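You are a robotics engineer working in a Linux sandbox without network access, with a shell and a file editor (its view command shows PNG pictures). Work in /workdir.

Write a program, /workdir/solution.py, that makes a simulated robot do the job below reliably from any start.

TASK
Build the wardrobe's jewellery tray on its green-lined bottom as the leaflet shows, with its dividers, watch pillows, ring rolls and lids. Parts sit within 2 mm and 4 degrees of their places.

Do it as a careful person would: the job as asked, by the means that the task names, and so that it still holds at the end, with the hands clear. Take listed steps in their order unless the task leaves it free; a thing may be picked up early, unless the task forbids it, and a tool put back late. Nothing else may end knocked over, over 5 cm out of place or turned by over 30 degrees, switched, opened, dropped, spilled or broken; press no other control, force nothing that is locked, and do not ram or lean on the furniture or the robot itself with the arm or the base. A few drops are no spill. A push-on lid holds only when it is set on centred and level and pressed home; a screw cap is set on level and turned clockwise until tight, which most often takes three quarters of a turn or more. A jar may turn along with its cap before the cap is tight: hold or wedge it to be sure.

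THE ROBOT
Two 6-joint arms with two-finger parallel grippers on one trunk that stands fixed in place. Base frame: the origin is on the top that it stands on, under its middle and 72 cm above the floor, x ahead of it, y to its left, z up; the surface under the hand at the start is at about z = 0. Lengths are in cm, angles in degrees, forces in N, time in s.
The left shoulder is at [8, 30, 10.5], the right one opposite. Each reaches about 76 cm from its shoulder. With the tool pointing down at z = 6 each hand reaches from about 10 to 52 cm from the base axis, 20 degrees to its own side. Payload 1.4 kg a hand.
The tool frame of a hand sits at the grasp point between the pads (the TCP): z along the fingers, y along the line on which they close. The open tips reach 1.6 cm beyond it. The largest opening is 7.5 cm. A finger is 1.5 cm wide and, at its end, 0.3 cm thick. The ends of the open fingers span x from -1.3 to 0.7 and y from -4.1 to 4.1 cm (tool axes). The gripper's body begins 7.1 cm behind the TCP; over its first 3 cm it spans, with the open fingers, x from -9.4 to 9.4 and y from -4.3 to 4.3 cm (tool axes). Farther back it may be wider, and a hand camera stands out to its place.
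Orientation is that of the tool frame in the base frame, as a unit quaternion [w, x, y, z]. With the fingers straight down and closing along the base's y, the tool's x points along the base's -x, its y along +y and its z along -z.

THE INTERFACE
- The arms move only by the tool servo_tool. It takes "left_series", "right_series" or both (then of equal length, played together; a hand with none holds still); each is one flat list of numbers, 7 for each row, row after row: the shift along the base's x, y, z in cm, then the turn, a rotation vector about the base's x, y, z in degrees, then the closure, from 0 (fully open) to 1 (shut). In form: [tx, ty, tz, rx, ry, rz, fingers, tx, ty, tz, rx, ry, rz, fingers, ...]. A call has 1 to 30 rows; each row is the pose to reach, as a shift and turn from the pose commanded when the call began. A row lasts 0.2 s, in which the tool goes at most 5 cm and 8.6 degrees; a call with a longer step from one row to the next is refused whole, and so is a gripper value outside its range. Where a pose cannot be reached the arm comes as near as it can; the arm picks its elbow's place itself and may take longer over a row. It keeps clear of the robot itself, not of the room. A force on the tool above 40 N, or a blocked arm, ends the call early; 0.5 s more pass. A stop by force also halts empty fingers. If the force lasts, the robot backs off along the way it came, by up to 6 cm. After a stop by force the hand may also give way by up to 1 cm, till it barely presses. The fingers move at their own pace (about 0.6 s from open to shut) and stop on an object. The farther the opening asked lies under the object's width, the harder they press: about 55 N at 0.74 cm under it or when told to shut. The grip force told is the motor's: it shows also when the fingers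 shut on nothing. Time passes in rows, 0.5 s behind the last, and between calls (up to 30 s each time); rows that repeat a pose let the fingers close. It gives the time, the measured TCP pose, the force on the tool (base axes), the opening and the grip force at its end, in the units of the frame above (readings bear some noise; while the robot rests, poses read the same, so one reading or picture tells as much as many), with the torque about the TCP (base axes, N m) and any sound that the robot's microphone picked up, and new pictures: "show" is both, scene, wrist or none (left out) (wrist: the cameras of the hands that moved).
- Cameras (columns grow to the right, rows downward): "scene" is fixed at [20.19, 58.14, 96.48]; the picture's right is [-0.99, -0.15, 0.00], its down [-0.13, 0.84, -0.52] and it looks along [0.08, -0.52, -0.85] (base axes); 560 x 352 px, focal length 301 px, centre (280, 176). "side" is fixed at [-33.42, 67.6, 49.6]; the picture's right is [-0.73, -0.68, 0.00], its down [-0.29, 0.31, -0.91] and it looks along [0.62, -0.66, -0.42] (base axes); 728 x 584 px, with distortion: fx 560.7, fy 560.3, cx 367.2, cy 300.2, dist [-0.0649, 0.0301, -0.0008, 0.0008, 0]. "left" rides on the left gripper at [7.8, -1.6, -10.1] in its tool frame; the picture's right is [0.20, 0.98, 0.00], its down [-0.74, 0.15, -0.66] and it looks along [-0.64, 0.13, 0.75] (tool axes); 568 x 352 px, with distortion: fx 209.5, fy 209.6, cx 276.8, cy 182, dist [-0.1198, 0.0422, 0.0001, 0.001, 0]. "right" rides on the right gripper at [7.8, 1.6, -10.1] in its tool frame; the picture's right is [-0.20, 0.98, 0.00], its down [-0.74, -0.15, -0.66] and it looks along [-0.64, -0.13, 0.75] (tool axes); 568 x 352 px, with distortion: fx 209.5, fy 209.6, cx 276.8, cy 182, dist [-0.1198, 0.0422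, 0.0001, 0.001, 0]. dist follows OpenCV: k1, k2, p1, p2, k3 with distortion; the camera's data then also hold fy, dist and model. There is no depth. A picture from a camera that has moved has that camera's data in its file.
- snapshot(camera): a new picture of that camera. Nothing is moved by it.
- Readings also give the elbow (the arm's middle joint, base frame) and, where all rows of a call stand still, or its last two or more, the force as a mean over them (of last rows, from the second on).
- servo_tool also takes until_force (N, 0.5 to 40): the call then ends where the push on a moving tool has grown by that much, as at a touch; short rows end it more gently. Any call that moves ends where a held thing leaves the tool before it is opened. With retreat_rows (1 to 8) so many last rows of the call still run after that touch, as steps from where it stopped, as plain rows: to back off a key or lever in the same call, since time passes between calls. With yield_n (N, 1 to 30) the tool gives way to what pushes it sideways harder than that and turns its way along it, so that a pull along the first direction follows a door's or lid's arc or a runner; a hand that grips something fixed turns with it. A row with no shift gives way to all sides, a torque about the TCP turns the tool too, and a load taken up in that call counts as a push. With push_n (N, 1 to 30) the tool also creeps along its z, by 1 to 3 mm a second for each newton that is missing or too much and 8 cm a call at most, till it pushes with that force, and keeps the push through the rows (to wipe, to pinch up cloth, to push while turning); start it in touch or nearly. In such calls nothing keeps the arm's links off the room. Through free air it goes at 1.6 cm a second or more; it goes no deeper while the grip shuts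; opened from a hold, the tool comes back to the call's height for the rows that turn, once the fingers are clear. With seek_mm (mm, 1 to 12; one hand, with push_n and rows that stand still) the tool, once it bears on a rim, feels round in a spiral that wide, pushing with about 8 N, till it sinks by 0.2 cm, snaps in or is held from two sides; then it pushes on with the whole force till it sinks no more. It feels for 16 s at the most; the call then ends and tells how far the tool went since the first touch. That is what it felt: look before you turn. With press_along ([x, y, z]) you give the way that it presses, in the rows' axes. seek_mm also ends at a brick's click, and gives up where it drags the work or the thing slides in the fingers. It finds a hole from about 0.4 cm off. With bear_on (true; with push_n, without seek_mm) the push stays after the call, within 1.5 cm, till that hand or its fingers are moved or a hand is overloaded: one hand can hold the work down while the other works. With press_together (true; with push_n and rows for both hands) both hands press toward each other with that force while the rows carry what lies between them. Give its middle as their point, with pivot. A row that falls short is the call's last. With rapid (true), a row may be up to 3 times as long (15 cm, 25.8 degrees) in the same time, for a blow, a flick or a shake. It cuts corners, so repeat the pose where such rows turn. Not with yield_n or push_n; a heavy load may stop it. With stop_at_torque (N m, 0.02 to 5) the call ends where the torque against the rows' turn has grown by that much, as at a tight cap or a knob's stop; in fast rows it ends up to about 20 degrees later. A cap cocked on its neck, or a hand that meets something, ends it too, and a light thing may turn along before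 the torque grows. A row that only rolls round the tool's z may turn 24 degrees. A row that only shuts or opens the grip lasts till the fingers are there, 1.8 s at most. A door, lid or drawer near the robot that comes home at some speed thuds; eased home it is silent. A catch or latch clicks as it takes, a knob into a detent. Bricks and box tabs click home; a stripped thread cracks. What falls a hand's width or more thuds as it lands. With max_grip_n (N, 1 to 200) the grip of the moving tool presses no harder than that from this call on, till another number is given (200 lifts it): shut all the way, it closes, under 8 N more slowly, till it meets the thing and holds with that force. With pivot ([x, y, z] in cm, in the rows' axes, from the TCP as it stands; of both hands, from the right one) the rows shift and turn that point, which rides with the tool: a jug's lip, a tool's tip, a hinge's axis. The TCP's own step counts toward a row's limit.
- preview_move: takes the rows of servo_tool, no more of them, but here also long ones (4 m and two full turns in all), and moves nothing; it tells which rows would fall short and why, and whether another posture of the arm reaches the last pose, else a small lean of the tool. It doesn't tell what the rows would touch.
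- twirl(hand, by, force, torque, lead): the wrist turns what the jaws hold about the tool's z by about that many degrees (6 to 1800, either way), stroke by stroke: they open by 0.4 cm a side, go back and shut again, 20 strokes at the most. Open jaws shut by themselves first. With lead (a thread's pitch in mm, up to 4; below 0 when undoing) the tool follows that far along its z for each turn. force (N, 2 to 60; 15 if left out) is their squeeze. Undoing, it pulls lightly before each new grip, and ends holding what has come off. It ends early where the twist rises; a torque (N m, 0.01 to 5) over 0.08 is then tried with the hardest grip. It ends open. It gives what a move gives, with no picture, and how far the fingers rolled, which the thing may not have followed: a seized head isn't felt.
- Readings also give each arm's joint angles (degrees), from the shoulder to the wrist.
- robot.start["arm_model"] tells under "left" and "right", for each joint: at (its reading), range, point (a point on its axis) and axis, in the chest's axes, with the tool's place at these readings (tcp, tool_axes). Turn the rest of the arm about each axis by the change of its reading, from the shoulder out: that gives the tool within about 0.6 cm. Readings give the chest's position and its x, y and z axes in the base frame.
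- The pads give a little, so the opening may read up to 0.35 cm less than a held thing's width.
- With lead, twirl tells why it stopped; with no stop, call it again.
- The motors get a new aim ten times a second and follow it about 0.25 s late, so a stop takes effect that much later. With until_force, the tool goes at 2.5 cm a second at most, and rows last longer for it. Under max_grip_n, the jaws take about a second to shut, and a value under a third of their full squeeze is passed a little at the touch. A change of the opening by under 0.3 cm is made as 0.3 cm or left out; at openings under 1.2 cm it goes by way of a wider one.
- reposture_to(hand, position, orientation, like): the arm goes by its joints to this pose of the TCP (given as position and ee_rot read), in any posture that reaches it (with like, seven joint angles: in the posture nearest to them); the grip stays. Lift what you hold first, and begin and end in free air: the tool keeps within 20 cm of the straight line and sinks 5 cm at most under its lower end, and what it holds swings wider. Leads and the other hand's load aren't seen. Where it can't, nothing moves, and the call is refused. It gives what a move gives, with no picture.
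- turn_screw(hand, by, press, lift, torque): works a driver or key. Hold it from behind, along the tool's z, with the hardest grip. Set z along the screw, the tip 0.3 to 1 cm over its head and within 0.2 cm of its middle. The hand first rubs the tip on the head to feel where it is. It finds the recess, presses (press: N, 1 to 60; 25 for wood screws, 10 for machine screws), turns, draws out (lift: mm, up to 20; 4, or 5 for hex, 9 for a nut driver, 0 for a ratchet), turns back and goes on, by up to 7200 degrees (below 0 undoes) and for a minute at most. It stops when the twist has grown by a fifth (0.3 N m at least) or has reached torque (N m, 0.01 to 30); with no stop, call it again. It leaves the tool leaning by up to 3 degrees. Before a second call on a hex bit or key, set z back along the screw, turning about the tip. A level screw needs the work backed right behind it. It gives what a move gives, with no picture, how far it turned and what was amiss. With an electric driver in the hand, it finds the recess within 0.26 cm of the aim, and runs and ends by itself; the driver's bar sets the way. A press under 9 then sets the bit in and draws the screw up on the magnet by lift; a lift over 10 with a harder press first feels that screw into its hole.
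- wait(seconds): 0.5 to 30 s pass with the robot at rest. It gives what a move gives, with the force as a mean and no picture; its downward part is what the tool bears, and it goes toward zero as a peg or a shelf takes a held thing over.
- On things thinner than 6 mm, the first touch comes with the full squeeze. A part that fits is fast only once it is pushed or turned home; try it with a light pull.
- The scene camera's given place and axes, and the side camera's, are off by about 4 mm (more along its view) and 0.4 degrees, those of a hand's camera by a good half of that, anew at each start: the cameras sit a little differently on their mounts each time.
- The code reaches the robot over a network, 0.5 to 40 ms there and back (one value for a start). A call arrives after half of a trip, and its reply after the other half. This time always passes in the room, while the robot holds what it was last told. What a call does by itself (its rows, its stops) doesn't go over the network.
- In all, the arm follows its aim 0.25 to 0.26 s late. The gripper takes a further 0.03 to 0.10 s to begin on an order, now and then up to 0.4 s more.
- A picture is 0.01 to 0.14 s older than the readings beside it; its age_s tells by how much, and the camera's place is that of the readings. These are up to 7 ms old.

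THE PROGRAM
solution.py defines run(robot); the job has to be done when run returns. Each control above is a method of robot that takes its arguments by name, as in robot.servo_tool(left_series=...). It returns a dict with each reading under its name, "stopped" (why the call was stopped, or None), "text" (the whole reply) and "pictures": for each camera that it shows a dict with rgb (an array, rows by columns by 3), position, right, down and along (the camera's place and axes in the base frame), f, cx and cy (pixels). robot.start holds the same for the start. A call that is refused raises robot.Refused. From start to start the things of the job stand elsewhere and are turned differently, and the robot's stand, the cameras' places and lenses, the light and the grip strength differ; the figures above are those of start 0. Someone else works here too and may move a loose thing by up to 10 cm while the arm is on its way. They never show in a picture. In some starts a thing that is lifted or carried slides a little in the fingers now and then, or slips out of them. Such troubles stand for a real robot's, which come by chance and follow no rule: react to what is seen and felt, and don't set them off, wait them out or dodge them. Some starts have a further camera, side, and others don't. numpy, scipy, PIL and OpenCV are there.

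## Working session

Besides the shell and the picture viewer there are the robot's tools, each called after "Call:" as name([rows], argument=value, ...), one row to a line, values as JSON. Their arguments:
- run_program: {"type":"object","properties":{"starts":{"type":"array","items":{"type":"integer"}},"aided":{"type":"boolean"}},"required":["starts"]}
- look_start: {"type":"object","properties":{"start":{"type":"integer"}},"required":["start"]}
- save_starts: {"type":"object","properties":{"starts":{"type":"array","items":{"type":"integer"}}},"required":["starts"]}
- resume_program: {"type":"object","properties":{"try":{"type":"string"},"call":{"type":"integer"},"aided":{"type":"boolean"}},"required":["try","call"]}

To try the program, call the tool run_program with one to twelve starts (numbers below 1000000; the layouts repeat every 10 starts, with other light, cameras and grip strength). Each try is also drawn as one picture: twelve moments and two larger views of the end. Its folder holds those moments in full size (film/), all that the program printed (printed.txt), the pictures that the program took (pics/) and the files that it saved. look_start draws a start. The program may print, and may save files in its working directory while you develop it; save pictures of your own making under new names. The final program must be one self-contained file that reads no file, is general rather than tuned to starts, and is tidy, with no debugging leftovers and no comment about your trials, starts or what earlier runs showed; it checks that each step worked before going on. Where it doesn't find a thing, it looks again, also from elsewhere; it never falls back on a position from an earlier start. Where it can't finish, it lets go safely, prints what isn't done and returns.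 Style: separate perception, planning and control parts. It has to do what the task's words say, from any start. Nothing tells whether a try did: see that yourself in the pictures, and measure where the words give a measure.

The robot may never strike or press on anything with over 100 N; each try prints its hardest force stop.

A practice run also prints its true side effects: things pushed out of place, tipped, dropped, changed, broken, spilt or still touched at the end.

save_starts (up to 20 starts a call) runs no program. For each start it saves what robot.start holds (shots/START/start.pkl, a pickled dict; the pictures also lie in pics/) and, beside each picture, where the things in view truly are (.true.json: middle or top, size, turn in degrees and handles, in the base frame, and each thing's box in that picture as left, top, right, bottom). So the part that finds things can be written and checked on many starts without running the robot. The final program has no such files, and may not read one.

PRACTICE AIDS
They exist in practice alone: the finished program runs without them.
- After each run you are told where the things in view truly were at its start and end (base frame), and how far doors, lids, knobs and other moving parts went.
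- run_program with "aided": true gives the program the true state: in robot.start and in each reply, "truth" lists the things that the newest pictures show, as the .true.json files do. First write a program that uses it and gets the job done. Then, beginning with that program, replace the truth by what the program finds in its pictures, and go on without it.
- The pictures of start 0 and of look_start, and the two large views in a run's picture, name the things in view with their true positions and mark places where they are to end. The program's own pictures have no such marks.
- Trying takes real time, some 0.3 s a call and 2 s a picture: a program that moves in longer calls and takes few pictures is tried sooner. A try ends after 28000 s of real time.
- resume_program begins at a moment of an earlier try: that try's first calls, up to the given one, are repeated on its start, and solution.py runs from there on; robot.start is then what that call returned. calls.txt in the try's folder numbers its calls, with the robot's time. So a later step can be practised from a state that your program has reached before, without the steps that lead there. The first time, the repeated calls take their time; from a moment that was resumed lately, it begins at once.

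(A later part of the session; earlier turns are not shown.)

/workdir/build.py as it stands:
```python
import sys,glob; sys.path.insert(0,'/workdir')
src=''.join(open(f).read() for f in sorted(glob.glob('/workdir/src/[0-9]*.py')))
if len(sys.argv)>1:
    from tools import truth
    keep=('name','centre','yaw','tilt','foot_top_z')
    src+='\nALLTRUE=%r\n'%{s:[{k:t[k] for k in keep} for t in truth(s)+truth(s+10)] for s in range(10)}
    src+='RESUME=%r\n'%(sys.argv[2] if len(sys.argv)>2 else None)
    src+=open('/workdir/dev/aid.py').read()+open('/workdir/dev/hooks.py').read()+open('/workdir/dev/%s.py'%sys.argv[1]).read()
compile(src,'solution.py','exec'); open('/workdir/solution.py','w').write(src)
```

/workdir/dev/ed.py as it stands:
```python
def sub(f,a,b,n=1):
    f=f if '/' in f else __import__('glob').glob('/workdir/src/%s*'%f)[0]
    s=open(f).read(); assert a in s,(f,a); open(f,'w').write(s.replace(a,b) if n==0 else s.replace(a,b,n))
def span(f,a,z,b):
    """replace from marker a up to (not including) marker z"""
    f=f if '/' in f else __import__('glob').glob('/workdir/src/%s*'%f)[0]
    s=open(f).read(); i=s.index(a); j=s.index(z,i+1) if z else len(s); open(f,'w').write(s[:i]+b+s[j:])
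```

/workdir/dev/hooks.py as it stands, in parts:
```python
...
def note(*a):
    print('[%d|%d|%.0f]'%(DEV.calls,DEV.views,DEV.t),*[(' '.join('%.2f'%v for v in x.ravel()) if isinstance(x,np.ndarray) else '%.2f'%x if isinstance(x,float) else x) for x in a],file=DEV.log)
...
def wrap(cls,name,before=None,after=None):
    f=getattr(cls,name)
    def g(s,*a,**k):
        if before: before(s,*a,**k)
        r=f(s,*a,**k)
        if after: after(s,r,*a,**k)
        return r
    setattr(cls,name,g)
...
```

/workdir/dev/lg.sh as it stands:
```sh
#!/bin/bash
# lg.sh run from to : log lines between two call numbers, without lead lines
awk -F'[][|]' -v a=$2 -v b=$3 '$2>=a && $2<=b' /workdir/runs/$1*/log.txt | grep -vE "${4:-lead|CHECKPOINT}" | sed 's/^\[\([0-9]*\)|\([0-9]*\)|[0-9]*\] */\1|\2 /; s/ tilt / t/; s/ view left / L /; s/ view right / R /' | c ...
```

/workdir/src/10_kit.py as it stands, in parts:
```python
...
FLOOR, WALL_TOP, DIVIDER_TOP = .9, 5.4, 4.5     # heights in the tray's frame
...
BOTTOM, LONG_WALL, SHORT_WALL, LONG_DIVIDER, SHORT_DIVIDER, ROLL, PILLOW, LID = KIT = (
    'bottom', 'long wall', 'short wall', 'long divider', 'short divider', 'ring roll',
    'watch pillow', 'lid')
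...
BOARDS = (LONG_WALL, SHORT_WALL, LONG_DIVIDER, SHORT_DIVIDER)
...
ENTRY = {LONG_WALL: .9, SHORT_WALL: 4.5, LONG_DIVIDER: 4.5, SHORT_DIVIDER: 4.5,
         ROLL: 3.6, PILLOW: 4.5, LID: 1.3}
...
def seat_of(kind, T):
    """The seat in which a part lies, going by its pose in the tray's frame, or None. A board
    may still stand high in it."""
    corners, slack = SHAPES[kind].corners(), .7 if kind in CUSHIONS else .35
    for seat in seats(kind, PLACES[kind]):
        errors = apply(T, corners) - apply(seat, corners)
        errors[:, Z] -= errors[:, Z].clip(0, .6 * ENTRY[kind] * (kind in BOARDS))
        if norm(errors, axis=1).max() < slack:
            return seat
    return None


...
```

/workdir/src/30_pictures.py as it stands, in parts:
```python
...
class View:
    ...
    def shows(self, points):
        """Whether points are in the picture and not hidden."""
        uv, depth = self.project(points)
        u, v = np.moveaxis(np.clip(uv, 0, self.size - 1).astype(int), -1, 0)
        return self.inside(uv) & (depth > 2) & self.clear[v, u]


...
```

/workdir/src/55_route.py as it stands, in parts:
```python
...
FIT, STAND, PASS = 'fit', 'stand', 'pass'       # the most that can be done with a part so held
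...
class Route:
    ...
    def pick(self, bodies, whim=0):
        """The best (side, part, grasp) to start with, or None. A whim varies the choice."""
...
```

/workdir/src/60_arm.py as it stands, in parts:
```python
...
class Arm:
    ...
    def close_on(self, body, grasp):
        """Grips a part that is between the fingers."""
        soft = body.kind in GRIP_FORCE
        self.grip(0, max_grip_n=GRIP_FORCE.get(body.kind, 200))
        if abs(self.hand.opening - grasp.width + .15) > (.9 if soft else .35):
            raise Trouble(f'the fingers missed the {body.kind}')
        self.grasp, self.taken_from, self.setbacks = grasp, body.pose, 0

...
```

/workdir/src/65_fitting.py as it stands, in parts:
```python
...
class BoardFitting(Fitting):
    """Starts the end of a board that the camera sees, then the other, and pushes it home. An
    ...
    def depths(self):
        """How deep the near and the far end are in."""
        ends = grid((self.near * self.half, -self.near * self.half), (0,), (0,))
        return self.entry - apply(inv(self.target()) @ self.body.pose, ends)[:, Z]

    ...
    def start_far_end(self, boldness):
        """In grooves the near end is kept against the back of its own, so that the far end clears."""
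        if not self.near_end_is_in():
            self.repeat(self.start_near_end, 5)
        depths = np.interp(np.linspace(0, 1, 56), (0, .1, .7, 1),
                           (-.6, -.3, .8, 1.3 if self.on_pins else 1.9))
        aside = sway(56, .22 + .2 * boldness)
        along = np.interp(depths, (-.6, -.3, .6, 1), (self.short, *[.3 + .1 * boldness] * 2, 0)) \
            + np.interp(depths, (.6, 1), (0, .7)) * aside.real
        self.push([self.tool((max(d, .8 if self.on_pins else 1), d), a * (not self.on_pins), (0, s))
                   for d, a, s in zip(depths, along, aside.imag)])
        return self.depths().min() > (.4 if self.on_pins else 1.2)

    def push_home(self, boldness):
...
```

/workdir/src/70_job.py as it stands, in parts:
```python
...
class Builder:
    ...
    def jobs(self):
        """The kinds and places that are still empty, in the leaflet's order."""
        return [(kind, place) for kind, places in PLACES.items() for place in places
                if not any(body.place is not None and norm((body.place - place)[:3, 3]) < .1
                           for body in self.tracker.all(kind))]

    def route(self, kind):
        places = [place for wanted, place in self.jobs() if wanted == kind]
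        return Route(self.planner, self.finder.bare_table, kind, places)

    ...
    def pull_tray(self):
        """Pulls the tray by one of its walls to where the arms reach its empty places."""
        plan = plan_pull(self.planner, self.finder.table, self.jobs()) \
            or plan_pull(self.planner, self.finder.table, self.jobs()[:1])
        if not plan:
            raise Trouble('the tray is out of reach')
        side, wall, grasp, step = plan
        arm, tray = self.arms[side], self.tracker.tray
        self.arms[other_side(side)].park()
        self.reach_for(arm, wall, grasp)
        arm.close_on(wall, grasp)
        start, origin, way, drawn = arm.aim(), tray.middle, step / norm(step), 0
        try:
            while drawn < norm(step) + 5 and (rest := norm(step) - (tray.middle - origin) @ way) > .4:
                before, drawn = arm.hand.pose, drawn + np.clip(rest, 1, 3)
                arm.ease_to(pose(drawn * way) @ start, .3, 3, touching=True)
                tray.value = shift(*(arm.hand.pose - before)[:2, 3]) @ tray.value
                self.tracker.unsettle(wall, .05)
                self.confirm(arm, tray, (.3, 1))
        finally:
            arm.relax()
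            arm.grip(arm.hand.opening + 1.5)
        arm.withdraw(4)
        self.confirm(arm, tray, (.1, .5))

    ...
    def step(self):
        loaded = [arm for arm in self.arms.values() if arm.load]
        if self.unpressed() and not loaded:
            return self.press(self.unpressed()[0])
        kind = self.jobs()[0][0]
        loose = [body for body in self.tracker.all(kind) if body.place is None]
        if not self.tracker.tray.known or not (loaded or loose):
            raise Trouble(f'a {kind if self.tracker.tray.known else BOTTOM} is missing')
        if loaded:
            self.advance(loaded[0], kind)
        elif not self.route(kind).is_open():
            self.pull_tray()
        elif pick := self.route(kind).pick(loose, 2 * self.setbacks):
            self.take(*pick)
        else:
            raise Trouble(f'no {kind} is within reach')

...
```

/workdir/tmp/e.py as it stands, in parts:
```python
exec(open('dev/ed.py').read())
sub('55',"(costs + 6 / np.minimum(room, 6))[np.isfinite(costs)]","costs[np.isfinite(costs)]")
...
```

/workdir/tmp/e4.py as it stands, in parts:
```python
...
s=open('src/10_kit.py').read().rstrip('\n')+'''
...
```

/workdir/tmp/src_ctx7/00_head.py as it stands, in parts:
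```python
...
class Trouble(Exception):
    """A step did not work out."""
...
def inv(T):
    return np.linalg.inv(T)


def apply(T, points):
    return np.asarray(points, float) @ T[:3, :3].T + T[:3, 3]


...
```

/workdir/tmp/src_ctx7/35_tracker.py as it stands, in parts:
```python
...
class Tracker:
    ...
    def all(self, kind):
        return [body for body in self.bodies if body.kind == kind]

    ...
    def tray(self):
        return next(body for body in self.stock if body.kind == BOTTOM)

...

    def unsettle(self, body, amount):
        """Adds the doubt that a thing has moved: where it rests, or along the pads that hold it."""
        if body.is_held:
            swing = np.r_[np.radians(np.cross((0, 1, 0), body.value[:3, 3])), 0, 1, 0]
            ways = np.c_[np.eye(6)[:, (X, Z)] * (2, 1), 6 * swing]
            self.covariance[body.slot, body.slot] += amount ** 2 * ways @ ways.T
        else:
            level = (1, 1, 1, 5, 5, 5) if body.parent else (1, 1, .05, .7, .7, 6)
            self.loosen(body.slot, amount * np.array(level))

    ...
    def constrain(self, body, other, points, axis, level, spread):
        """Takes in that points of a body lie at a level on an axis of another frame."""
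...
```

```bash
cd /workdir; cat src/55_route.py
```

```text
# ======================================================================================
# Planning: how a part gets to its place
# ======================================================================================

# A way to hold a part: the tool's pose in the part's frame, the part's width there, the
# opening on the way in, how far back the tips clear the part, its use and how unwelcome it is.
Grasp = namedtuple('Grasp', 'pose width opening depth use cost')
FIT, STAND, PASS = 'fit', 'stand', 'pass'       # the most that can be done with a part so held

# What to do next with a held part: FIT it in a seat, STAND it at a pose on the table, or PASS
# it at a pose in the air to the other hand, which takes it with a grasp.
Step = namedtuple('Step', 'action pose grasp', defaults=[None])

# Where a board is held to be fitted, and how unwelcome that is. The hand's camera should see the
# end that goes in first.
MAKESHIFT = 9       # a cost that is only accepted when there is no other way
FITTING_OFFSETS = {LONG_WALL: ((6.4, 0), (8.5, .8), (4.5, 2 * MAKESHIFT), (2.5, 2 * MAKESHIFT + 1)),
                   SHORT_WALL: ((1.6, 0), (4, .8)), LONG_DIVIDER: ((6.2, 0), (8.5, .8)),
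                   SHORT_DIVIDER: ((1.3, 0), (0, .8), (5.6, 1.6))}
RELEASE = {ROLL: 2.2, PILLOW: 1.9}      # how far above its place a cushion is let go


def face_grasps(kind, face, width, bite, use, offsets, yaws=(0, 180), leans=(0,)):
    """Grasps whose tips reach so far past a face, which is a pose with its z outward. The
    offsets along the face come with their costs."""
    grasps, hand = [], LINK_BALLS[LINK_BALLS[:, 0] == 6]
    opening = min(width + (2 if kind in CUSHIONS else 2.4), FULL_OPENING)
    for yaw, (offset, cost), lean, tilt in itertools.product(
            yaws, offsets, leans, (0, -10, 10, -20, 20, -30, 30, -40)):
        T = face @ turn(Z, yaw) @ shift(offset, 0, -bite) @ turn(X, lean) \
            @ shift(z=FINGERTIP * (bite > 1)) @ turn(Y, tilt) @ shift(z=FINGERTIP * (bite <= 1)) \
            @ turn(X, 180)
        if (SHAPES[kind].distance(apply(T, hand[:, 1:4])) > hand[:, 4] + .4).all():
            grasps.append(Grasp(T, width, opening, bite + .9, use,
                                cost + abs(tilt) / 12 + abs(lean) / 3 + .3 * (yaw % 90 > 0)))
    return grasps


@cache
def top_grasps(kind, use):
    """Grasps from above, to fit a part or to stand it elsewhere."""
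    length, width, height = SHAPES[kind].size
    top, leans = shift(z=height), (0,) if use == FIT else (0, -8, 8, -16, 16)
    if kind == LID:
        return face_grasps(kind, top, 1.2, 1.4, use, [(0, 0)], range(0, 360, 30), leans)
    if kind in CUSHIONS:
        return face_grasps(kind, top, width, 1.7 if kind == ROLL else 1.95, use, [(0, 0)], leans=leans)
    offsets = FITTING_OFFSETS[kind] if use == FIT else \
        [(x, abs(x) / 6) for x in (0, 1.5, -1.5, 6.2, -6.2, 10.5, -10.5) if abs(x) < length / 2 - 2]
    return face_grasps(kind, top, width, 2.05, use, offsets, leans=leans)


@cache
def tumbled_grasps(kind):
    """Grasps on a part that lies on its side or on its top."""
    length, width, height = SHAPES[kind].size
    offsets = [(x, abs(abs(x) - 4.5) / 6) for x in (0, 2, -2, 4.5, -4.5, 8, -8) if abs(x) < length / 2 - 1]
    grasps = face_grasps(kind, turn(X, 180), width, .95 if kind == LID else 2, PASS, offsets)
    for angle in (90, -90) * (kind != LID):
        side = shift(z=height / 2) @ turn(X, angle) @ shift(z=width / 2)
        grasps += face_grasps(kind, side, height, min(width - .12, 1.9), PASS, offsets)
    return grasps


def squared(grasp):
    """A grasp as it is once the pads have turned the part square to themselves."""
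    closing = grasp.pose[:3, Y]
    axis = np.eye(3)[np.abs(closing).argmax()] * np.sign(closing[np.abs(closing).argmax()])
    return grasp._replace(pose=nudge(grasp.pose, np.r_[0, 0, 0, np.degrees(np.cross(closing, axis))]))


def visits(T, grasp):
    """The tool's poses in taking a part from poses T: on it, drawn back, and lifting it."""
    tool = T @ grasp.pose
    return np.stack([tool, tool @ shift(z=-grasp.depth), shift(z=2.2) @ tool], -3)


class Route:
    """Plans how parts of one kind get to some places in the tray."""

    def __init__(self, planner, bare_table, kind, places, least=LIMIT_MARGIN + .5):
        self.planner, self.tracker, self.bare_table = planner, planner.tracker, bare_table
        self.kind, self.shape, self.least = kind, SHAPES[kind], least
        self.seats = seats(kind, places)

    def fittings(self, side, grasps):
        """Yields (grasp, seat) for the grasps with which an arm can fill a place, each costed for
        that too, the best first."""
        heights, done = (RELEASE.get(self.kind, 0), ENTRY[self.kind], ENTRY[self.kind] + 1.3), set()
        parts = np.array([[self.tracker.tray.pose @ shift(z=h) @ seat for h in heights]
                          for seat in self.seats])
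        dips = turn(Y, (0, 0, -5 * (self.kind in BOARDS)))
        tools = np.concatenate([parts @ grasp.pose @ dips for grasp in grasps])
        costs = np.repeat([grasp.cost for grasp in grasps], len(parts))
        for cost, i, q in self.planner.ranked(side, tools, costs, self.least):
            grasp, seat = divmod(i, len(parts))
            if grasp not in done and (self.planner.gaps(side, q, grasps[grasp].width + .8)
                                      > (.8, -.4 if self.kind in CUSHIONS else .1, 0, 1)).all():
                done.add(grasp)
                yield grasps[grasp]._replace(cost=cost), self.seats[seat]

    def is_open(self):
        """Whether an arm reaches one of the places."""
        return any(next(self.fittings(side, top_grasps(self.kind, FIT)), None) for side in SIDES)

    @cached_property
    def fitting(self):
        """For each arm the grasps that are worth using to fit a part."""
        found = {side: [grasp for grasp, _ in self.fittings(side, top_grasps(self.kind, FIT))]
                 for side in SIDES}
        best = min((grasp.cost for side in SIDES for grasp in found[side]), default=0)
        return {side: [g for g in found[side] if g.cost < best + MAKESHIFT] for side in SIDES}

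    def picks(self, side, body, T, grasps, room=.3):
        """Yields the grasps, with their costs, by which an arm can take a part from pose T."""
        grasps = [grasp for grasp in grasps if (T @ grasp.pose)[Z, Z] < -.5]
        tools = np.array([visits(T, grasp) for grasp in grasps])
        for cost, i, q in self.planner.ranked(side, tools, np.array([grasp.cost for grasp in grasps])):
            if (self.planner.gaps(side, q, grasps[i].opening, skip=(body,)) > (.8, room, -.6, 1)).all():
                yield grasps[i]._replace(cost=cost)

    def pick(self, bodies, whim=0):
        """The best (side, part, grasp) to start with, or None. A whim varies the choice."""
        def options(grasps_of, room):
            found = [(grasp.cost + whim * self.planner.rng.random(), side, body, grasp)
                     for body in bodies for side in SIDES for grasp in
                     itertools.islice(self.picks(side, body, body.pose, grasps_of(side, body), room), 5)]
            return [option[1:] for option in sorted(found, key=lambda option: option[0])]

        def any_grasps(_, body):
            grasps = top_grasps(self.kind, STAND) + tumbled_grasps(self.kind)
            in_slot = self.kind in BOARDS and body.pose[Z, 3] > .5
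            return [g for g in grasps if not in_slot or abs(g.pose[Z, Y]) < .1 or g.use == PASS]

        for room in (.3, -.1):
            for option in options(lambda side, _: self.fitting[side], room):
                return option
            for side, body, grasp in options(any_grasps, room):
                if self.next_step(side, body, squared(grasp)):
                    return side, body, grasp
        return None

    def next_step(self, side, body, grasp, passes=2):
        """What brings a part that is held with a grasp nearer to its place, or None."""
        if grasp.use == FIT:
            for _, seat in self.fittings(side, [grasp]):
                return Step(FIT, seat)
        if grasp.use != PASS and (spot := self.spot(side, body, grasp)) is not None:
            return Step(STAND, spot)
        taker = other_side(side)
        for grasps in (self.fitting[taker], top_grasps(self.kind, STAND)) if passes else ():
            for offer, taken in itertools.islice(self.hand_overs(side, body, grasp, grasps), 3):
                if self.next_step(taker, body, taken, passes - 1):
                    return Step(PASS, offer, taken)
        return None

    def free_spots(self, body):
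        """Poses on the bare table that are clear of other things, and how clear each is."""
        x, y, yaw = np.random.default_rng(0).uniform((4, -60, -180), (58, 60, 180), (6000, 3)).T
        spots = turn(Z, yaw)
        spots[:, :2, 3] = np.c_[x, y]
        outline = apply_each(spots, self.shape.skin[self.shape.skin[:, Z] < .01])
        on_table = cell_values(self.bare_table, outline).all(1)
        room = self.planner.distance(outline[on_table] + (0, 0, .4), (body,)).min(1)
        return spots[on_table][room > 1.5], room[room > 1.5]

    def spot(self, side, body, grasp, anywhere=False):
        """Where an arm can stand a part so that it can be taken again to be fitted, or None."""
        spots, room = self.free_spots(body)
        costs = np.full(len(spots), 0. if anywhere else np.inf)
        for taker in SIDES:
            for other in self.fitting[taker][:24]:
                margin = self.planner.reach(taker, shift(z=3) @ spots @ other.pose)[1]
                costs = np.minimum(costs, np.where(margin > 6, other.cost + 12 / margin.clip(1), np.inf))
        costs += 6 / np.minimum(room, 6) + np.maximum(0, 15 - spots[:, X, 3]) / 4
        spots, costs = spots[np.isfinite(costs)], costs[np.isfinite(costs)]
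        for _, i, q in self.planner.ranked(side, visits(spots, grasp), costs)[:40]:
            if (self.planner.gaps(side, q, grasp.opening, skip=(body,)) > (1.2, .8, -.6, 1.5)).all() and (
                    anywhere or any(next(self.picks(taker, body, spots[i], self.fitting[taker], .8), None)
                                    for taker in SIDES)):
                return spots[i]
        return None

    def hand_overs(self, side, body, grasp, grasps):
        """Yields (pose, grasp) for where an arm can offer a part, and how the other can take it."""
        taker, planner = other_side(side), self.planner
        grasps = [g for g in grasps if abs(g.pose[Z, Y]) < .1 and (
            self.kind == LID or abs(g.pose[X, 3] - grasp.pose[X, 3]) > min(5.5, self.shape.size[X] / 4))]
        offers = np.array([flat(x, y, z, yaw) @ turn(X, roll) @ turn(Y, pitch)
                           for x, y, z, yaw, roll, pitch in np.random.default_rng(0).uniform(
                               (18, -14, 11, -180, -100, -20), (40, 14, 24, 180, 100, 20), (3000, 6))])

        def both_ends(T):
            return np.stack([T, T @ shift(z=-5)], -3)

        given = planner.ranked(side, both_ends(offers @ grasp.pose), 0, 8)[:150] if grasps else []
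        options = [(cost + more, i, q, k, q2) for cost, i, q in given for more, k, q2 in planner.ranked(
            taker, both_ends(offers[i] @ np.array([g.pose for g in grasps])),
            np.array([g.cost for g in grasps]), 8)[:8]]
        done = set()
        for _, i, q, k, q2 in sorted(options, key=lambda option: option[0])[:400]:
            giver = np.vstack([np.c_[planner.balls(side, posture, grasp.opening)] for posture in q])
            arm = apply(inv(offers[i]), self.tracker.hands[taker].balls_at(q2[0]))
            if k not in done and (self.shape.distance(arm) - BALL_RADII).min() > .4 \
                    and planner.gaps(taker, q2, grasps[k].opening, None, (body,), giver).min() > 1.5 \
                    and planner.gaps(side, q, grasp.opening, apply(inv(grasp.pose), self.shape.skin),
                                     (body,)).min() > 3:
                done.add(k)
                yield offers[i], grasps[k]


def plan_pull(planner, table, jobs):
    """How to pull the tray by a fitted wall until the places of some (kind, place) are all well
    within reach: (side, wall, grasp, the shift of the tray), or None."""
    tracker, tray = planner.tracker, planner.tracker.tray
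    home, parts = tray.value, [body for body in tracker.bodies if tray in (body, body.parent)]
    for step in sorted(grid(np.arange(-16, 9, 1.5), np.arange(-15, 16, 1.5), (0,)), key=norm)[1:]:
        swept = apply(home, tray.shape.skin) + np.linspace(.2, 1, 5)[:, None, None] * step
        if planner.distance(swept, parts).min() < .8 or not cell_values(table, swept).all():
            continue
        tray.value = pose(step) @ home
        blocked = next((i for i, (kind, place) in enumerate(jobs)
                        if not Route(planner, None, kind, [place], 9).is_open()), None)
        tray.value = home
        if blocked is not None:
            jobs = [jobs[blocked]] + jobs[:blocked] + jobs[blocked + 1:]
            continue
        options = []
        for wall, side in itertools.product(parts, SIDES):
            grasps = top_grasps(wall.kind, STAND) if wall.kind in (LONG_WALL, SHORT_WALL) else []
            grasps = [g._replace(cost=g.cost + norm(np.cross((wall.pose @ g.pose - home)[:3, 3], step)[Z])
                                 / norm(step)) for g in grasps if abs(g.pose[Z, Y]) < .1
                      and planner.reach(side, pose(1.2 * step) @ wall.pose @ g.pose)[1] > 5]
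            picks = Route(planner, None, wall.kind, []).picks(side, wall, wall.pose, grasps)
            options += [(side, wall, grasp, step) for grasp in itertools.islice(picks, 1)]
        if options:
            return min(options, key=lambda option: option[2].cost)
    return None
```

```bash
cd /workdir; cp -r src tmp/src_ctx8; cat > tmp/e1.py <<'EOF'
exec(open('dev/ed.py').read())
sub('10',"errors[:, Z].clip(0, .6 * ENTRY[kind] * (kind in BOARDS))","errors[:, Z].clip(-.3, .8 * ENTRY[kind] * (kind in BOARDS))")
sub('70',"""                self.tracker.unsettle(wall, .05)
""","")
sub('70',"""        arm.close_on(wall, grasp)
        start,""","""        arm.close_on(wall, grasp)
        self.home.discard(wall)
        start,""")
sub('70',"""        elif pick := self.route(kind).pick(loose, 2 * self.setbacks):
""","""        elif pick := self.route(kind).pick(filter(self.is_in_the_way, loose), 2 * self.setbacks) \\
                or self.route(kind).pick(loose, 2 * self.setbacks):
""".replace("filter(self.is_in_the_way, loose)","strays"))
sub('70',"""        if not self.tracker.tray.known or not (loaded or loose):
            raise Trouble(f'a {kind if self.tracker.tray.known else BOTTOM} is missing')
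""","""        strays = [body for body in loose
                  if (np.abs(apply(inv(tray.pose), body.middle)) < tray.shape.size / 2)[:2].all()]
        if not tray.known or not (loaded or loose):
            raise Trouble(f'a {kind if tray.known else BOTTOM} is missing')
""")
sub('70',"""        kind = self.jobs()[0][0]
""","""        kind, tray = self.jobs()[0][0], self.tracker.tray
""")
sub('35','''    def unsettle(self, body, amount):
        """Adds the doubt that a thing has moved: where it rests, or along the pads that hold it."""''','''    def unsettle(self, body, amount, slide=1):
        """Adds the doubt that a thing has moved: where it rests, or along the pads that hold it,
        in which it may swing and slide."""''')
sub('35',"np.eye(6)[:, (X, Z)] * (2, 1), 6 * swing]","np.eye(6)[:, (X, Z)] * (2 * slide, slide), 6 * swing]")
sub('65',"""        return self.depths().min() > (.4 if self.on_pins else 1.2)
""","""        if not self.on_pins and np.subtract(*self.depths()) > .35:
            self.note_far_end_on_rim()
        return self.depths().min() > (.4 if self.on_pins else 1.2)

    def note_far_end_on_rim(self):
        \"\"\"A far end that lags lies on the rim, and has swung the board in the pads, which the
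        camera hardly shows.\"\"\"
        self.tracker.unsettle(self.body, 1, slide=.05)
        self.tracker.constrain(self.body, self.tracker.tray, [(-self.near * self.half, 0, 0)], Z,
                               WALL_TOP, .15)
""")
EOF
python tmp/e1.py; python build.py run_few /workdir/runs/020_start79/cp/0182.pkl; ls runs/020_start79/cp | head -30; cat dev/run_few.py; python -c "import solution"
```

```text
0021.pkl
0031.pkl
0045.pkl
0056.pkl
0067.pkl
0081.pkl
0093.pkl
0102.pkl
0116.pkl
0128.pkl
0138.pkl
0146.pkl
0156.pkl
0170.pkl
0182.pkl
0192.pkl
0212.pkl
0223.pkl
0269.pkl
0286.pkl
0352.pkl
0365.pkl
0373.pkl
0384.pkl
0398.pkl
0409.pkl
0418.pkl
0432.pkl
0444.pkl
0456.pkl
VERBOSE=True; MOST_TROUBLES=6; MOST_STEPS=5
def run(robot):
    DEV.robot=robot=Spy(robot)
    try:
        if RESUME: b=restore(RESUME); b.home=getattr(b,'home',{x for x in b.tracker.bodies if x.place is not None})
        else: b=Builder(robot); b.scout.survey()
        b.build(); b.clear_away()
        undone=[k for k,_ in b.jobs()]; print('undone',undone,'troubles',b.troubles); note('UNDONE',*undone)
    except Exception: note('CRASH',traceback.format_exc()[-1200:]); print('CRASH')
    note('END %.0fs'%(time.time()-DEV.t0))
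```

Call:
resume_program(try="020_start79", call=182, aided=true)

```text
start 79: the program ran to its end; ended at 611 s after 84 calls; force stops 0; side effects: none; picture: runs/021_start79/film.png
truly, at the start (base frame, cm): lined tray bottom middle [29.0, 20.0, 1.2], turned 10.0 degrees; long tray wall middle [18.8, 54.4, 3.2], turned -86.0 degrees; short tray wall middle [23.7, -7.1, 3.2], turned 158.0 degrees; long divider middle [27.8, 55.1, 2.7], turned -86.0 degrees; short divider middle [20.2, -15.4, 2.7], turned -22.0 degrees; watch pillow middle [44.2, 57.1, 1.9], turned 3.0 degrees; ring roll middle [23.7, -33.7, 1.6], turned -156.0 degrees; cell lid middle [38.7, -2.1, 1.3], turned -90.0 degrees; long tray wall middle [1.6, 49.1, 2.3], turned 73.0 degrees; short tray wall middle [21.9, -11.2, 3.2], turned -22.0 degrees; long divider middle [32.3, 55.4, 2.7], turned -86.0 degrees; short divider middle [18.5, -19.6, 2.7], turned -22.0 degrees; watch pillow middle [49.4, 38.7, 1.9], turned 69.0 degrees; ring roll middle [36.7, -23.7, 1.6], turned 46.0 degrees; cell lid middle [38.6, -12.0, 1.3], turned -92.0 degrees; leaflet middle [56.3, -17.4, 11.8], turned -93.0 degrees
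truly, at the end (base frame, cm): lined tray bottom middle [28.9, 20.0, 1.2], turned 10.0 degrees; long tray wall middle [27.3, 28.7, 3.5], turned -170.0 degrees; short tray wall middle [41.2, 22.2, 3.5], turned 100.0 degrees; long divider middle [29.5, 17.1, 3.0], turned -170.0 degrees; short divider middle [31.3, 37.5, 1.8], turned 7.0 degrees; watch pillow middle [44.2, 57.1, 1.9], turned 3.0 degrees; ring roll middle [23.7, -33.7, 1.6], turned -156.0 degrees; cell lid middle [38.7, -2.1, 1.3], turned -90.0 degrees; long tray wall middle [30.5, 11.2, 3.5], turned 10.0 degrees; short tray wall middle [16.7, 17.7, 3.5], turned -80.0 degrees; long divider middle [28.4, 22.8, 3.0], turned -170.0 degrees; short divider middle [18.5, -19.6, 2.7], turned -22.0 degrees; watch pillow middle [49.4, 38.7, 1.9], turned 69.0 degrees; ring roll middle [36.7, -23.7, 1.6], turned 46.0 degrees; cell lid middle [38.6, -12.0, 1.3], turned -92.0 degrees; long board holder middle [25.4, 54.9, 1.1], turned -86.0 degrees
undone ['short divider', 'short divider', 'ring roll', 'ring roll', 'watch pillow', 'watch pillow', 'lid', 'lid'] troubles 0
```

```bash
cd /workdir; dev/lg.sh 021_start79 190 240 "CHECKPOINT" 170
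```

```text
190|80 lead 9  dq 0.22 0.27 -0.16 0.26 0.01 0.00 q -48 12 110 55 91 43 F 0 1 1 w 2.99
191|81 L ldi  73/0.84,13/0.79 moved 0.01 0.1 T(-0.3 -0.2 -0.1 t0) |
192|81 lead 9  dq 0.08 0.04 0.15 0.04 -0.07 -0.15 q -48 11 110 55 91 43 F -1 0 -1 w 2.99
193|82 L ldi  72/0.85,13/0.84 moved 0.01 0.0 T(-0.3 -0.2 -0.0 t0) |
194|82 gripped 0.52
195|82 lead 10  dq -0.02 0.37 0.61 -0.20 0.01 0.05 q -48 9 98 71 91 44 F -1 -2 -3 w 0.52
196|83 L ldi H 29/0.79,9/0.82 moved 0.02 0.1 T(-0.4 -0.2 -0.0 t1) |
198|84 L ldi H 53/0.92,9/0.92 moved 0.03 0.1 T(-0.3 -0.1 0.1 t3) |
199|84 lead 12  dq -0.15 -0.22 -0.07 0.21 -0.04 -0.13 q 34 -8 117 67 91 41 F 0 -1 0 w 0.52
200|85 L ldi H 53/0.96,9/0.93 moved 0.02 0.1 T(-0.3 -0.2 0.0 t3) |
201|85 lead 9  dq 0.18 0.09 0.00 0.01 0.20 -0.06 q 34 -8 117 66 91 41 F 0 0 0 w 0.52
202|86 L ldi H 53/0.94,9/0.93 moved 0.01 0.0 T(-0.3 -0.1 0.0 t3) |
203|86 lead 29 T dq -0.01 -0.29 -0.33 0.32 0.07 0.10 q 34 -8 121 62 91 42 F 2 -1 1 w 0.52
204|87 L ldi H 52/0.94,8/0.84 moved 0.01 0.0 T(-0.3 -0.2 0.1 t3) |
204|87 start_near_end 0 1.19 -0.37 ok
206|87 lead 56 T dq -0.09 -0.40 -0.32 0.40 0.02 0.22 q 33 -5 121 61 89 40 F 1 -1 1 w 0.52
207|88 L ldi H 47/0.95,4/0.97 moved 0.01 0.0 T(-0.3 -0.2 0.1 t1) |
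207|88 start_far_end 0 1.68 1.52 ok
208|88 lead 29 T dq -0.21 -0.80 -0.86 1.33 0.11 0.14 q 33 -3 126 54 89 40 F 0 0 7 w 0.52
209|89 L ldi H 37/0.96,0/0.00 moved 0.01 0.0 T(-0.3 -0.2 0.0 t0) |
209|89 push_home 0 4.66 4.49 ok
209|89 RELEASE long divider 0.12 0.00 -0.08 -0.14 -0.39 0.11
210|89 lead 4 T dq -0.19 -0.02 0.02 0.04 -0.06 -0.13 q 33 -3 126 54 89 40 F -1 1 0 w 0.52
212|89 lead 7  dq -0.05 0.23 0.76 -0.46 0.02 0.34 q 33 -5 120 63 89 40 F -1 0 -2 w 1.51
214|90 L ldi  228/0.95,13/0.88 moved 0.08 0.3 T(-0.2 -0.2 -0.0 t0) |
214|90 PLACED lwa 0.06 ok; lwa 0.04 ok; swa 0.03 ok; swa 0.04 ok; ldi 0.00 ok;
214|90 TAKE long divider left 32.61 55.62 2.80 fit t0 at -6.20 0.00 3.10
216|91 L ldi  74/0.93,14/0.92 moved 0.05 0.1 T(-0.4 -0.2 -0.1 t0) |
217|91 lead 15  dq -0.06 -0.27 0.00 -0.19 -0.08 0.04 q -43 17 96 63 90 48 F 1 2 1 w 3.02
218|92 L ldi  89/0.87,13/0.85 moved 0.03 0.1 T(-0.4 -0.2 -0.1 t0) |
219|92 lead 12  dq 0.04 -0.25 0.19 -0.14 -0.08 0.06 q -43 18 101 57 90 48 F -2 -1 0 w 3.02
220|93 L ldi  73/0.90,13/0.86 moved 0.01 0.1 T(-0.4 -0.2 -0.1 t0) |
221|93 gripped 0.52
222|93 lead 10  dq 0.06 0.60 0.60 -0.13 0.04 0.15 q -43 17 89 72 90 49 F -1 -1 -2 w 0.52
223|94 L ldi H 31/0.77,9/0.88 moved 0.05 0.1 T(-0.4 -0.2 0.0 t1) |
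225|95 L ldi H 55/0.84,9/0.97 moved 0.04 0.1 T(-0.3 -0.1 0.1 t3) |
226|95 lead 12  dq 0.09 0.23 0.00 0.03 0.19 0.31 q 22 -16 123 68 91 30 F 1 -1 1 w 0.52
227|96 L ldi H 54/0.94,8/0.97 moved 0.02 0.1 T(-0.3 -0.2 0.0 t3) |
228|96 lead 9  dq 0.18 0.03 0.20 -0.03 -0.03 0.06 q 22 -16 123 68 91 30 F 1 0 0 w 0.52
229|97 L ldi H 54/0.96,8/0.96 moved 0.01 0.0 T(-0.3 -0.2 0.0 t3) |
230|97 lead 29 T dq -0.01 -0.08 -0.39 0.36 -0.00 0.08 q 22 -16 127 63 91 30 F 0 0 2 w 0.52
231|98 L ldi H 52/0.96,6/0.91 moved 0.01 0.0 T(-0.3 -0.2 0.0 t3) |
231|98 start_near_end 0 1.22 -0.27 ok
233|98 lead 56 T dq 0.05 -0.19 -0.11 0.18 0.08 -0.11 q 21 -13 127 63 89 28 F 0 0 0 w 0.52
234|99 L ldi H 50/0.97,5/0.96 moved 0.01 0.0 T(-0.2 -0.1 0.1 t0) |
234|99 start_far_end 0 1.83 1.75 ok
235|99 lead 29 T dq -0.15 -0.78 -1.01 1.54 -0.09 -0.18 q 21 -11 133 56 89 28 F 1 0 6 w 0.52
236|100 L ldi H 41/0.91,0/0.00 moved 0.01 0.0 T(-0.2 -0.1 0.0 t0) |
236|100 push_home 0 4.62 4.56 ok
236|100 RELEASE long divider 0.02 -0.03 -0.09 -0.13 -0.14 -0.02
237|100 lead 4 T dq -0.07 -0.08 0.05 -0.01 -0.04 -0.00 q 21 -11 133 56 89 28 F -1 0 0 w 0.52
239|100 lead 7  dq 0.02 0.10 0.50 -0.24 0.02 0.09 q 21 -13 125 65 89 28 F -2 1 -3 w 1.51
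```

```bash
cd /workdir; cat > dev/run_rim.py <<'EOF'
_far=BoardFitting.start_far_end; _tool=BoardFitting.tool
def far(s,k):
    s.off=.9*(k==0)
    try: return _far(s,k)
    finally: s.off=0
def tool(s,depths,along=0,across=(0,0)):
    return _tool(s,depths,along,(across[0],across[1]+getattr(s,'off',0)*(across[0]==0 and depths[1]>-.65 and depths[0]>=1)))
BoardFitting.start_far_end=far; BoardFitting.tool=tool
wrap(BoardFitting,'note_far_end_on_rim',lambda s:note('  RIM',s.depths()))
EOF
sed 's/MOST_STEPS=5/MOST_STEPS=8/' dev/run_few.py >> dev/run_rim.py; python build.py run_rim /workdir/runs/020_start79/cp/0182.pkl
```

```text
(no output)
```

Call:
resume_program(try="020_start79", call=182, aided=true)

```text
start 79: the program ran to its end; ended at 800 s after 146 calls; force stops 0; side effects: none; picture: runs/022_start79/film.png
truly, at the start (base frame, cm): lined tray bottom middle [29.0, 20.0, 1.2], turned 10.0 degrees; long tray wall middle [18.8, 54.4, 3.2], turned -86.0 degrees; short tray wall middle [23.7, -7.1, 3.2], turned 158.0 degrees; long divider middle [27.8, 55.1, 2.7], turned -86.0 degrees; short divider middle [20.2, -15.4, 2.7], turned -22.0 degrees; watch pillow middle [44.2, 57.1, 1.9], turned 3.0 degrees; ring roll middle [23.7, -33.7, 1.6], turned -156.0 degrees; cell lid middle [38.7, -2.1, 1.3], turned -90.0 degrees; long tray wall middle [1.6, 49.1, 2.3], turned 73.0 degrees; short tray wall middle [21.9, -11.2, 3.2], turned -22.0 degrees; long divider middle [32.3, 55.4, 2.7], turned -86.0 degrees; short divider middle [18.5, -19.6, 2.7], turned -22.0 degrees; watch pillow middle [49.4, 38.7, 1.9], turned 69.0 degrees; ring roll middle [36.7, -23.7, 1.6], turned 46.0 degrees; cell lid middle [38.6, -12.0, 1.3], turned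 -92.0 degrees; leaflet middle [56.3, -17.4, 11.8], turned -93.0 degrees
truly, at the end (base frame, cm): lined tray bottom middle [29.0, 20.0, 1.2], turned 10.0 degrees; long tray wall middle [27.4, 28.8, 3.5], turned -170.0 degrees; short tray wall middle [41.2, 22.2, 3.5], turned 100.0 degrees; long divider middle [29.5, 17.2, 3.0], turned -170.0 degrees; short divider middle [24.8, 19.2, 3.0], turned -80.0 degrees; watch pillow middle [44.2, 57.1, 1.9], turned 3.0 degrees; ring roll middle [23.7, -33.7, 1.6], turned -156.0 degrees; cell lid middle [38.7, -2.1, 1.3], turned -90.0 degrees; long tray wall middle [30.6, 11.2, 3.5], turned 10.0 degrees; short tray wall middle [16.8, 17.8, 3.5], turned -80.0 degrees; long divider middle [28.5, 22.9, 3.0], turned -170.0 degrees; short divider middle [33.1, 20.7, 3.0], turned -80.0 degrees; watch pillow middle [49.4, 38.7, 1.9], turned 69.0 degrees; ring roll middle [36.7, -23.7, 1.6], turned 46.0 degrees; cell lid middle [38.6, -12.0, 1.3], turned -92.0 degrees; long board holder middle [25.5, 54.9, 1.1], turned -86.0 degrees
undone ['short divider', 'ring roll', 'ring roll', 'watch pillow', 'watch pillow', 'lid', 'lid'] troubles 0
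```

```bash
cd /workdir; dev/lg.sh 022_start79 195 340 "CHECKPOINT|lead (9|12|15|10|7|4) |ldi  |sdi  " 170
```

```text
196|83 L ldi H 29/0.83,9/0.92 moved 0.05 0.1 T(-0.3 -0.2 -0.0 t1) |
198|84 L ldi H 53/0.90,9/0.94 moved 0.03 0.2 T(-0.3 -0.1 0.0 t2) |
200|85 L ldi H 53/0.92,9/0.94 moved 0.02 0.1 T(-0.3 -0.1 0.0 t3) |
202|86 L ldi H 52/0.97,8/0.94 moved 0.01 0.1 T(-0.3 -0.2 0.1 t3) |
203|86 lead 29 T dq -0.10 -0.20 -0.48 0.71 0.13 0.47 q 35 -7 120 62 91 40 F -1 1 0 w 0.52
204|87 L ldi H 51/0.96,7/0.97 moved 0.01 0.0 T(-0.3 -0.2 0.0 t3) |
204|87 start_near_end 0 1.11 -0.34 ok
206|87 lead 56 T dq -0.00 -0.72 -0.71 0.14 0.47 0.15 q 33 -5 120 61 89 39 F 1 -1 4 w 0.52
207|88 L ldi H 52/0.83,8/0.71 moved 0.03 0.1 T(-0.3 -0.2 0.4 t4) |
207|88 RIM 1.54 0.91
207|88 start_far_end 0 1.82 0.01 AGAIN
209|88 lead 56 T dq 0.25 -0.33 -0.16 0.19 0.19 0.34 q 32 -3 119 63 87 39 F 2 0 1 w 0.52
210|89 L ldi H 47/0.98,3/0.95 moved 0.04 0.0 T(-0.3 -0.1 0.1 t0) |
210|89 start_far_end 1 1.74 1.56 ok
211|89 lead 29 T dq 0.01 -0.68 -0.90 1.38 -0.05 0.14 q 31 -1 124 56 87 39 F 2 0 6 w 0.52
212|90 L ldi H 40/0.97,0/0.00 moved 0.01 0.0 T(-0.3 -0.2 0.1 t0) |
212|90 push_home 0 4.66 4.57 ok
212|90 RELEASE long divider 0.04 -0.02 -0.12 -0.08 -0.20 0.01
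215|90 lead 6  dq 0.09 0.25 0.43 -0.30 0.01 0.10 q 31 -3 117 65 87 38 F 0 0 -1 w 1.51
217|91 PLACED lwa 0.05 ok; lwa 0.04 ok; swa 0.03 ok; swa 0.05 ok; ldi 0.00 ok;
217|91 TAKE long divider left 32.59 55.60 2.79 fit t0 at -6.20 0.00 3.10
226|95 gripped 0.52
228|96 L ldi H 30/0.76,9/0.91 moved 0.03 0.1 T(-0.3 -0.2 -0.0 t1) |
230|97 L ldi H 55/0.88,9/0.96 moved 0.03 0.1 T(-0.3 -0.1 -0.0 t3) |
232|98 L ldi H 54/0.96,8/0.96 moved 0.02 0.1 T(-0.3 -0.2 0.0 t3) |
234|99 L ldi H 54/0.96,8/0.95 moved 0.01 0.0 T(-0.3 -0.2 0.0 t3) |
235|99 lead 29 T dq 0.15 -0.02 -0.66 0.33 0.05 -0.67 q 22 -16 127 63 91 30 F 1 -1 1 w 0.52
236|100 L ldi H 50/0.92,5/0.92 moved 0.01 0.1 T(-0.3 -0.1 0.0 t3) |
236|100 start_near_end 0 1.14 -0.36 ok
238|100 lead 56 T dq 0.12 -0.80 -0.79 0.22 0.33 0.02 q 20 -14 127 62 89 30 F 0 0 3 w 0.52
239|101 L ldi H 51/0.72,6/0.46 moved 0.02 0.0 T(-0.3 -0.2 0.4 t4) |
239|101 RIM 1.52 0.93
239|101 start_far_end 0 1.81 0.01 AGAIN
241|101 lead 56 T dq 0.05 -0.96 -0.53 0.57 0.14 -0.12 q 20 -11 126 64 88 27 F -1 0 3 w 0.52
242|102 L ldi H 48/0.94,3/0.68 moved 0.04 0.6 T(-0.2 -0.2 0.4 t4) |
242|102 RIM 1.69 1.03
242|102 start_far_end 1 2.01 0.01 AGAIN
244|102 lead 56 T dq 0.12 -0.54 -0.26 0.34 0.19 0.09 q 19 -7 124 66 86 26 F -1 0 0 w 0.52
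245|103 L ldi H 47/0.98,2/0.97 moved 0.05 0.3 T(-0.3 -0.1 0.0 t0) |
245|103 start_far_end 2 1.64 1.53 ok
246|103 lead 29 T dq 0.08 -1.00 -0.84 1.28 0.08 0.07 q 19 -5 130 58 86 26 F -2 0 5 w 0.52
247|104 L ldi H 43/0.92,0/0.88 moved 0.01 0.0 T(-0.3 -0.1 0.0 t0) |
247|104 push_home 0 4.66 4.46 ok
247|104 RELEASE long divider 0.08 -0.06 -0.06 -0.20 -0.46 -0.09
252|105 PLACED lwa 0.05 ok; lwa 0.05 ok; swa 0.06 ok; swa 0.05 ok; ldi 0.00 ok; ldi 0.08 ok;
252|105 TAKE short divider left 20.29 -15.24 2.69 fit t10 at 1.30 0.00 3.10
256|106 lead 13  dq -0.09 0.20 0.37 -0.40 0.07 -0.14 q 74 47 50 74 96 48 F 2 -4 1 w 3.02
264|110 gripped 0.49
266|111 L sdi H 31/0.86,7/0.92 moved 0.04 0.1 T(-0.1 -0.1 0.1 t1) |
268|112 L sdi H 63/0.92,13/0.92 moved 0.05 0.2 T(-0.2 -0.0 0.1 t4) |
270|113 L sdi H 67/0.92,13/0.91 moved 0.02 0.0 T(-0.2 -0.1 0.0 t5) |
272|114 L sdi H 63/0.91,10/0.91 moved 0.01 0.0 T(-0.1 -0.0 0.0 t5) |
273|114 lead 29 T dq -0.21 0.38 -0.59 0.26 0.23 0.66 q 28 -19 127 60 78 -55 F 1 -1 1 w 0.49
274|115 L sdi H 55/0.91,7/0.92 moved 0.02 0.0 T(-0.1 -0.0 0.1 t4) | bbo0.4
274|115 start_near_end 0 1.24 -0.12 ok
276|115 lead 56 T dq -0.35 -1.01 -0.90 1.45 0.15 -0.21 q 32 -17 127 61 82 -53 F 0 2 4 w 0.49
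277|116 L sdi H 57/0.51,6/0.57 58/0.87,5/0.72 moved 0.27 2.8 T(-0.2 -0.0 0.5 t6) | lwa0.5
277|116 RIM 1.81 0.96
277|116 start_far_end 0 2.41 0.02 AGAIN
279|116 lead 56 T dq -0.33 0.05 -0.28 0.17 -0.40 -0.28 q 35 -10 123 63 87 -47 F -1 0 0 w 0.49
280|117 L sdi H 59/0.91,6/0.79 moved 0.25 1.6 T(-0.2 -0.0 0.2 t2) |
280|117 start_far_end 1 1.51 1.90 ok
281|117 lead 29 T dq -0.02 -0.80 -0.84 1.20 -0.03 -0.02 q 35 -10 130 54 86 -48 F -2 1 4 w 0.49
282|118 L sdi H 35/0.87,0/0.00 moved 0.02 0.1 T(-0.2 0.0 0.1 t0) | lwa0.1 bbo0.6
282|118 push_home 0 4.76 4.59 ok
282|118 RELEASE short divider 0.02 -0.12 -0.17 -0.54 -0.19 -0.32
285|118 lead 6  dq 0.16 0.56 0.46 -0.18 0.09 0.07 q 35 -12 123 64 86 -48 F 0 0 -1 w 1.48
288|119 PLACED lwa 0.02 ok; lwa 0.03 ok; swa 0.06 ok; swa 0.07 ok; ldi 0.07 ok; ldi 0.06 ok; sdi 0.00 ok;
288|119 TAKE short divider left 18.54 -19.44 2.68 fit t20 at -1.30 0.00 3.10
299|124 gripped 0.49
300|124 lead 6  dq -0.02 -0.20 -0.35 0.15 -0.38 -0.04 q 80 54 35 77 105 53 F 1 -5 2 w 0.49
301|125 L sdi H 29/0.81,4/0.93 moved 0.07 0.1 T(-0.1 -0.2 0.2 t0) |
303|126 L sdi H 59/0.85,4/0.90 moved 0.03 0.1 T(-0.3 -0.2 0.0 t4) | bbo0.6
305|127 L sdi H 66/0.87,4/0.95 moved 0.02 0.0 T(-0.3 -0.1 0.0 t5) | bbo0.3
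307|128 L sdi H 66/0.86,4/0.74 moved 0.00 0.0 T(-0.3 -0.1 0.1 t5) | bbo0.1
308|128 lead 29 T dq 0.11 -0.36 -0.85 0.90 0.05 0.30 q 11 -5 117 55 67 -67 F 0 0 1 w 0.49
309|129 L sdi H 60/0.80,2/0.04 moved 0.05 0.1 T(-0.3 -0.1 -0.0 t3) | bbo0.4
309|129 start_near_end 0 0.80 -0.59 ok
311|129 lead 56 T dq -0.18 -0.74 -1.44 1.62 -0.41 0.29 q 13 -3 117 54 71 -65 F 1 0 6 w 0.49
312|130 L sdi H 57/0.84,2/0.82 moved 0.01 0.2 T(-0.3 -0.1 -0.0 t1) | lwa0.2 bbo0.4
312|130 start_far_end 0 0.94 0.87 AGAIN
314|130 lead 56 T dq -0.06 -0.33 -0.21 0.27 -0.18 -0.15 q 13 -3 119 53 70 -68 F 1 0 1 w 0.49
315|131 L sdi H 53/0.89,2/0.95 moved 0.01 0.1 T(-0.3 -0.1 0.0 t1) | bbo0.2
315|131 start_far_end 1 1.70 1.67 ok
316|131 lead 29 T dq -0.17 -0.89 -0.75 1.00 -0.63 0.07 q 13 -2 124 46 70 -68 F 2 0 7 w 0.49
317|132 L sdi H 31/0.83,0/0.00 moved 0.01 0.0 T(-0.3 -0.2 0.0 t0) |
317|132 push_home 0 4.68 4.42 ok
317|132 RELEASE short divider 0.06 -0.18 -0.05 -0.88 -0.22 0.07
320|132 lead 6  dq 0.19 0.33 0.30 -0.20 0.20 0.22 q 10 -5 118 56 70 -71 F 1 -1 -2 w 1.51
322|133 PLACED lwa 0.02 ok; lwa 0.04 ok; swa 0.04 ok; swa 0.06 ok; ldi 0.03 ok; ldi 0.05 ok; sdi 0.00 ok; sdi 0.06 ok;
324|133 lead 2  dq -0.27 0.15 -0.52 0.16 0.00 -0.26 q 61 -8 116 84 118 -111 F 1 -2 0 w 1.51
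328|133 UNDONE short divider ring roll ring roll watch pillow watch pillow lid lid
328|133 END 653s
```

```bash
cd /workdir; python build.py run_full; cat > dev/sum.sh <<'EOF'
#!/bin/bash
# sum.sh batch : one summary per run
for d in /workdir/runs/$1*; do echo "== $(basename $d) $(grep -E 'UNDONE|END' $d/log.txt | tr '\n' ' ' | cut -c1-160)"; grep -E "TROUBLE|CRASH|PULL |PASS|RIM|AGAIN|REPLY" $d/log.txt | sed 's/^\[\([0-9]*\)|\([0-9]*\)|[0-9]*\] */\1|\2 /' | cut -c1-110 | head -${2:-14} | tr '\n' ';'; echo; grep PLACED $d/log.txt | tail -1 | grep -oE "[a-z]+ [0-9.]+ E\([^)]*\)" | tr '\n' ' '; done
EOF
chmod +x dev/sum.sh; echo "wrap(BoardFitting,'note_far_end_on_rim',lambda s:note('  RIM',s.depths()))" >> dev/hooks.py; python build.py run_full
```

```text
(no output)
```

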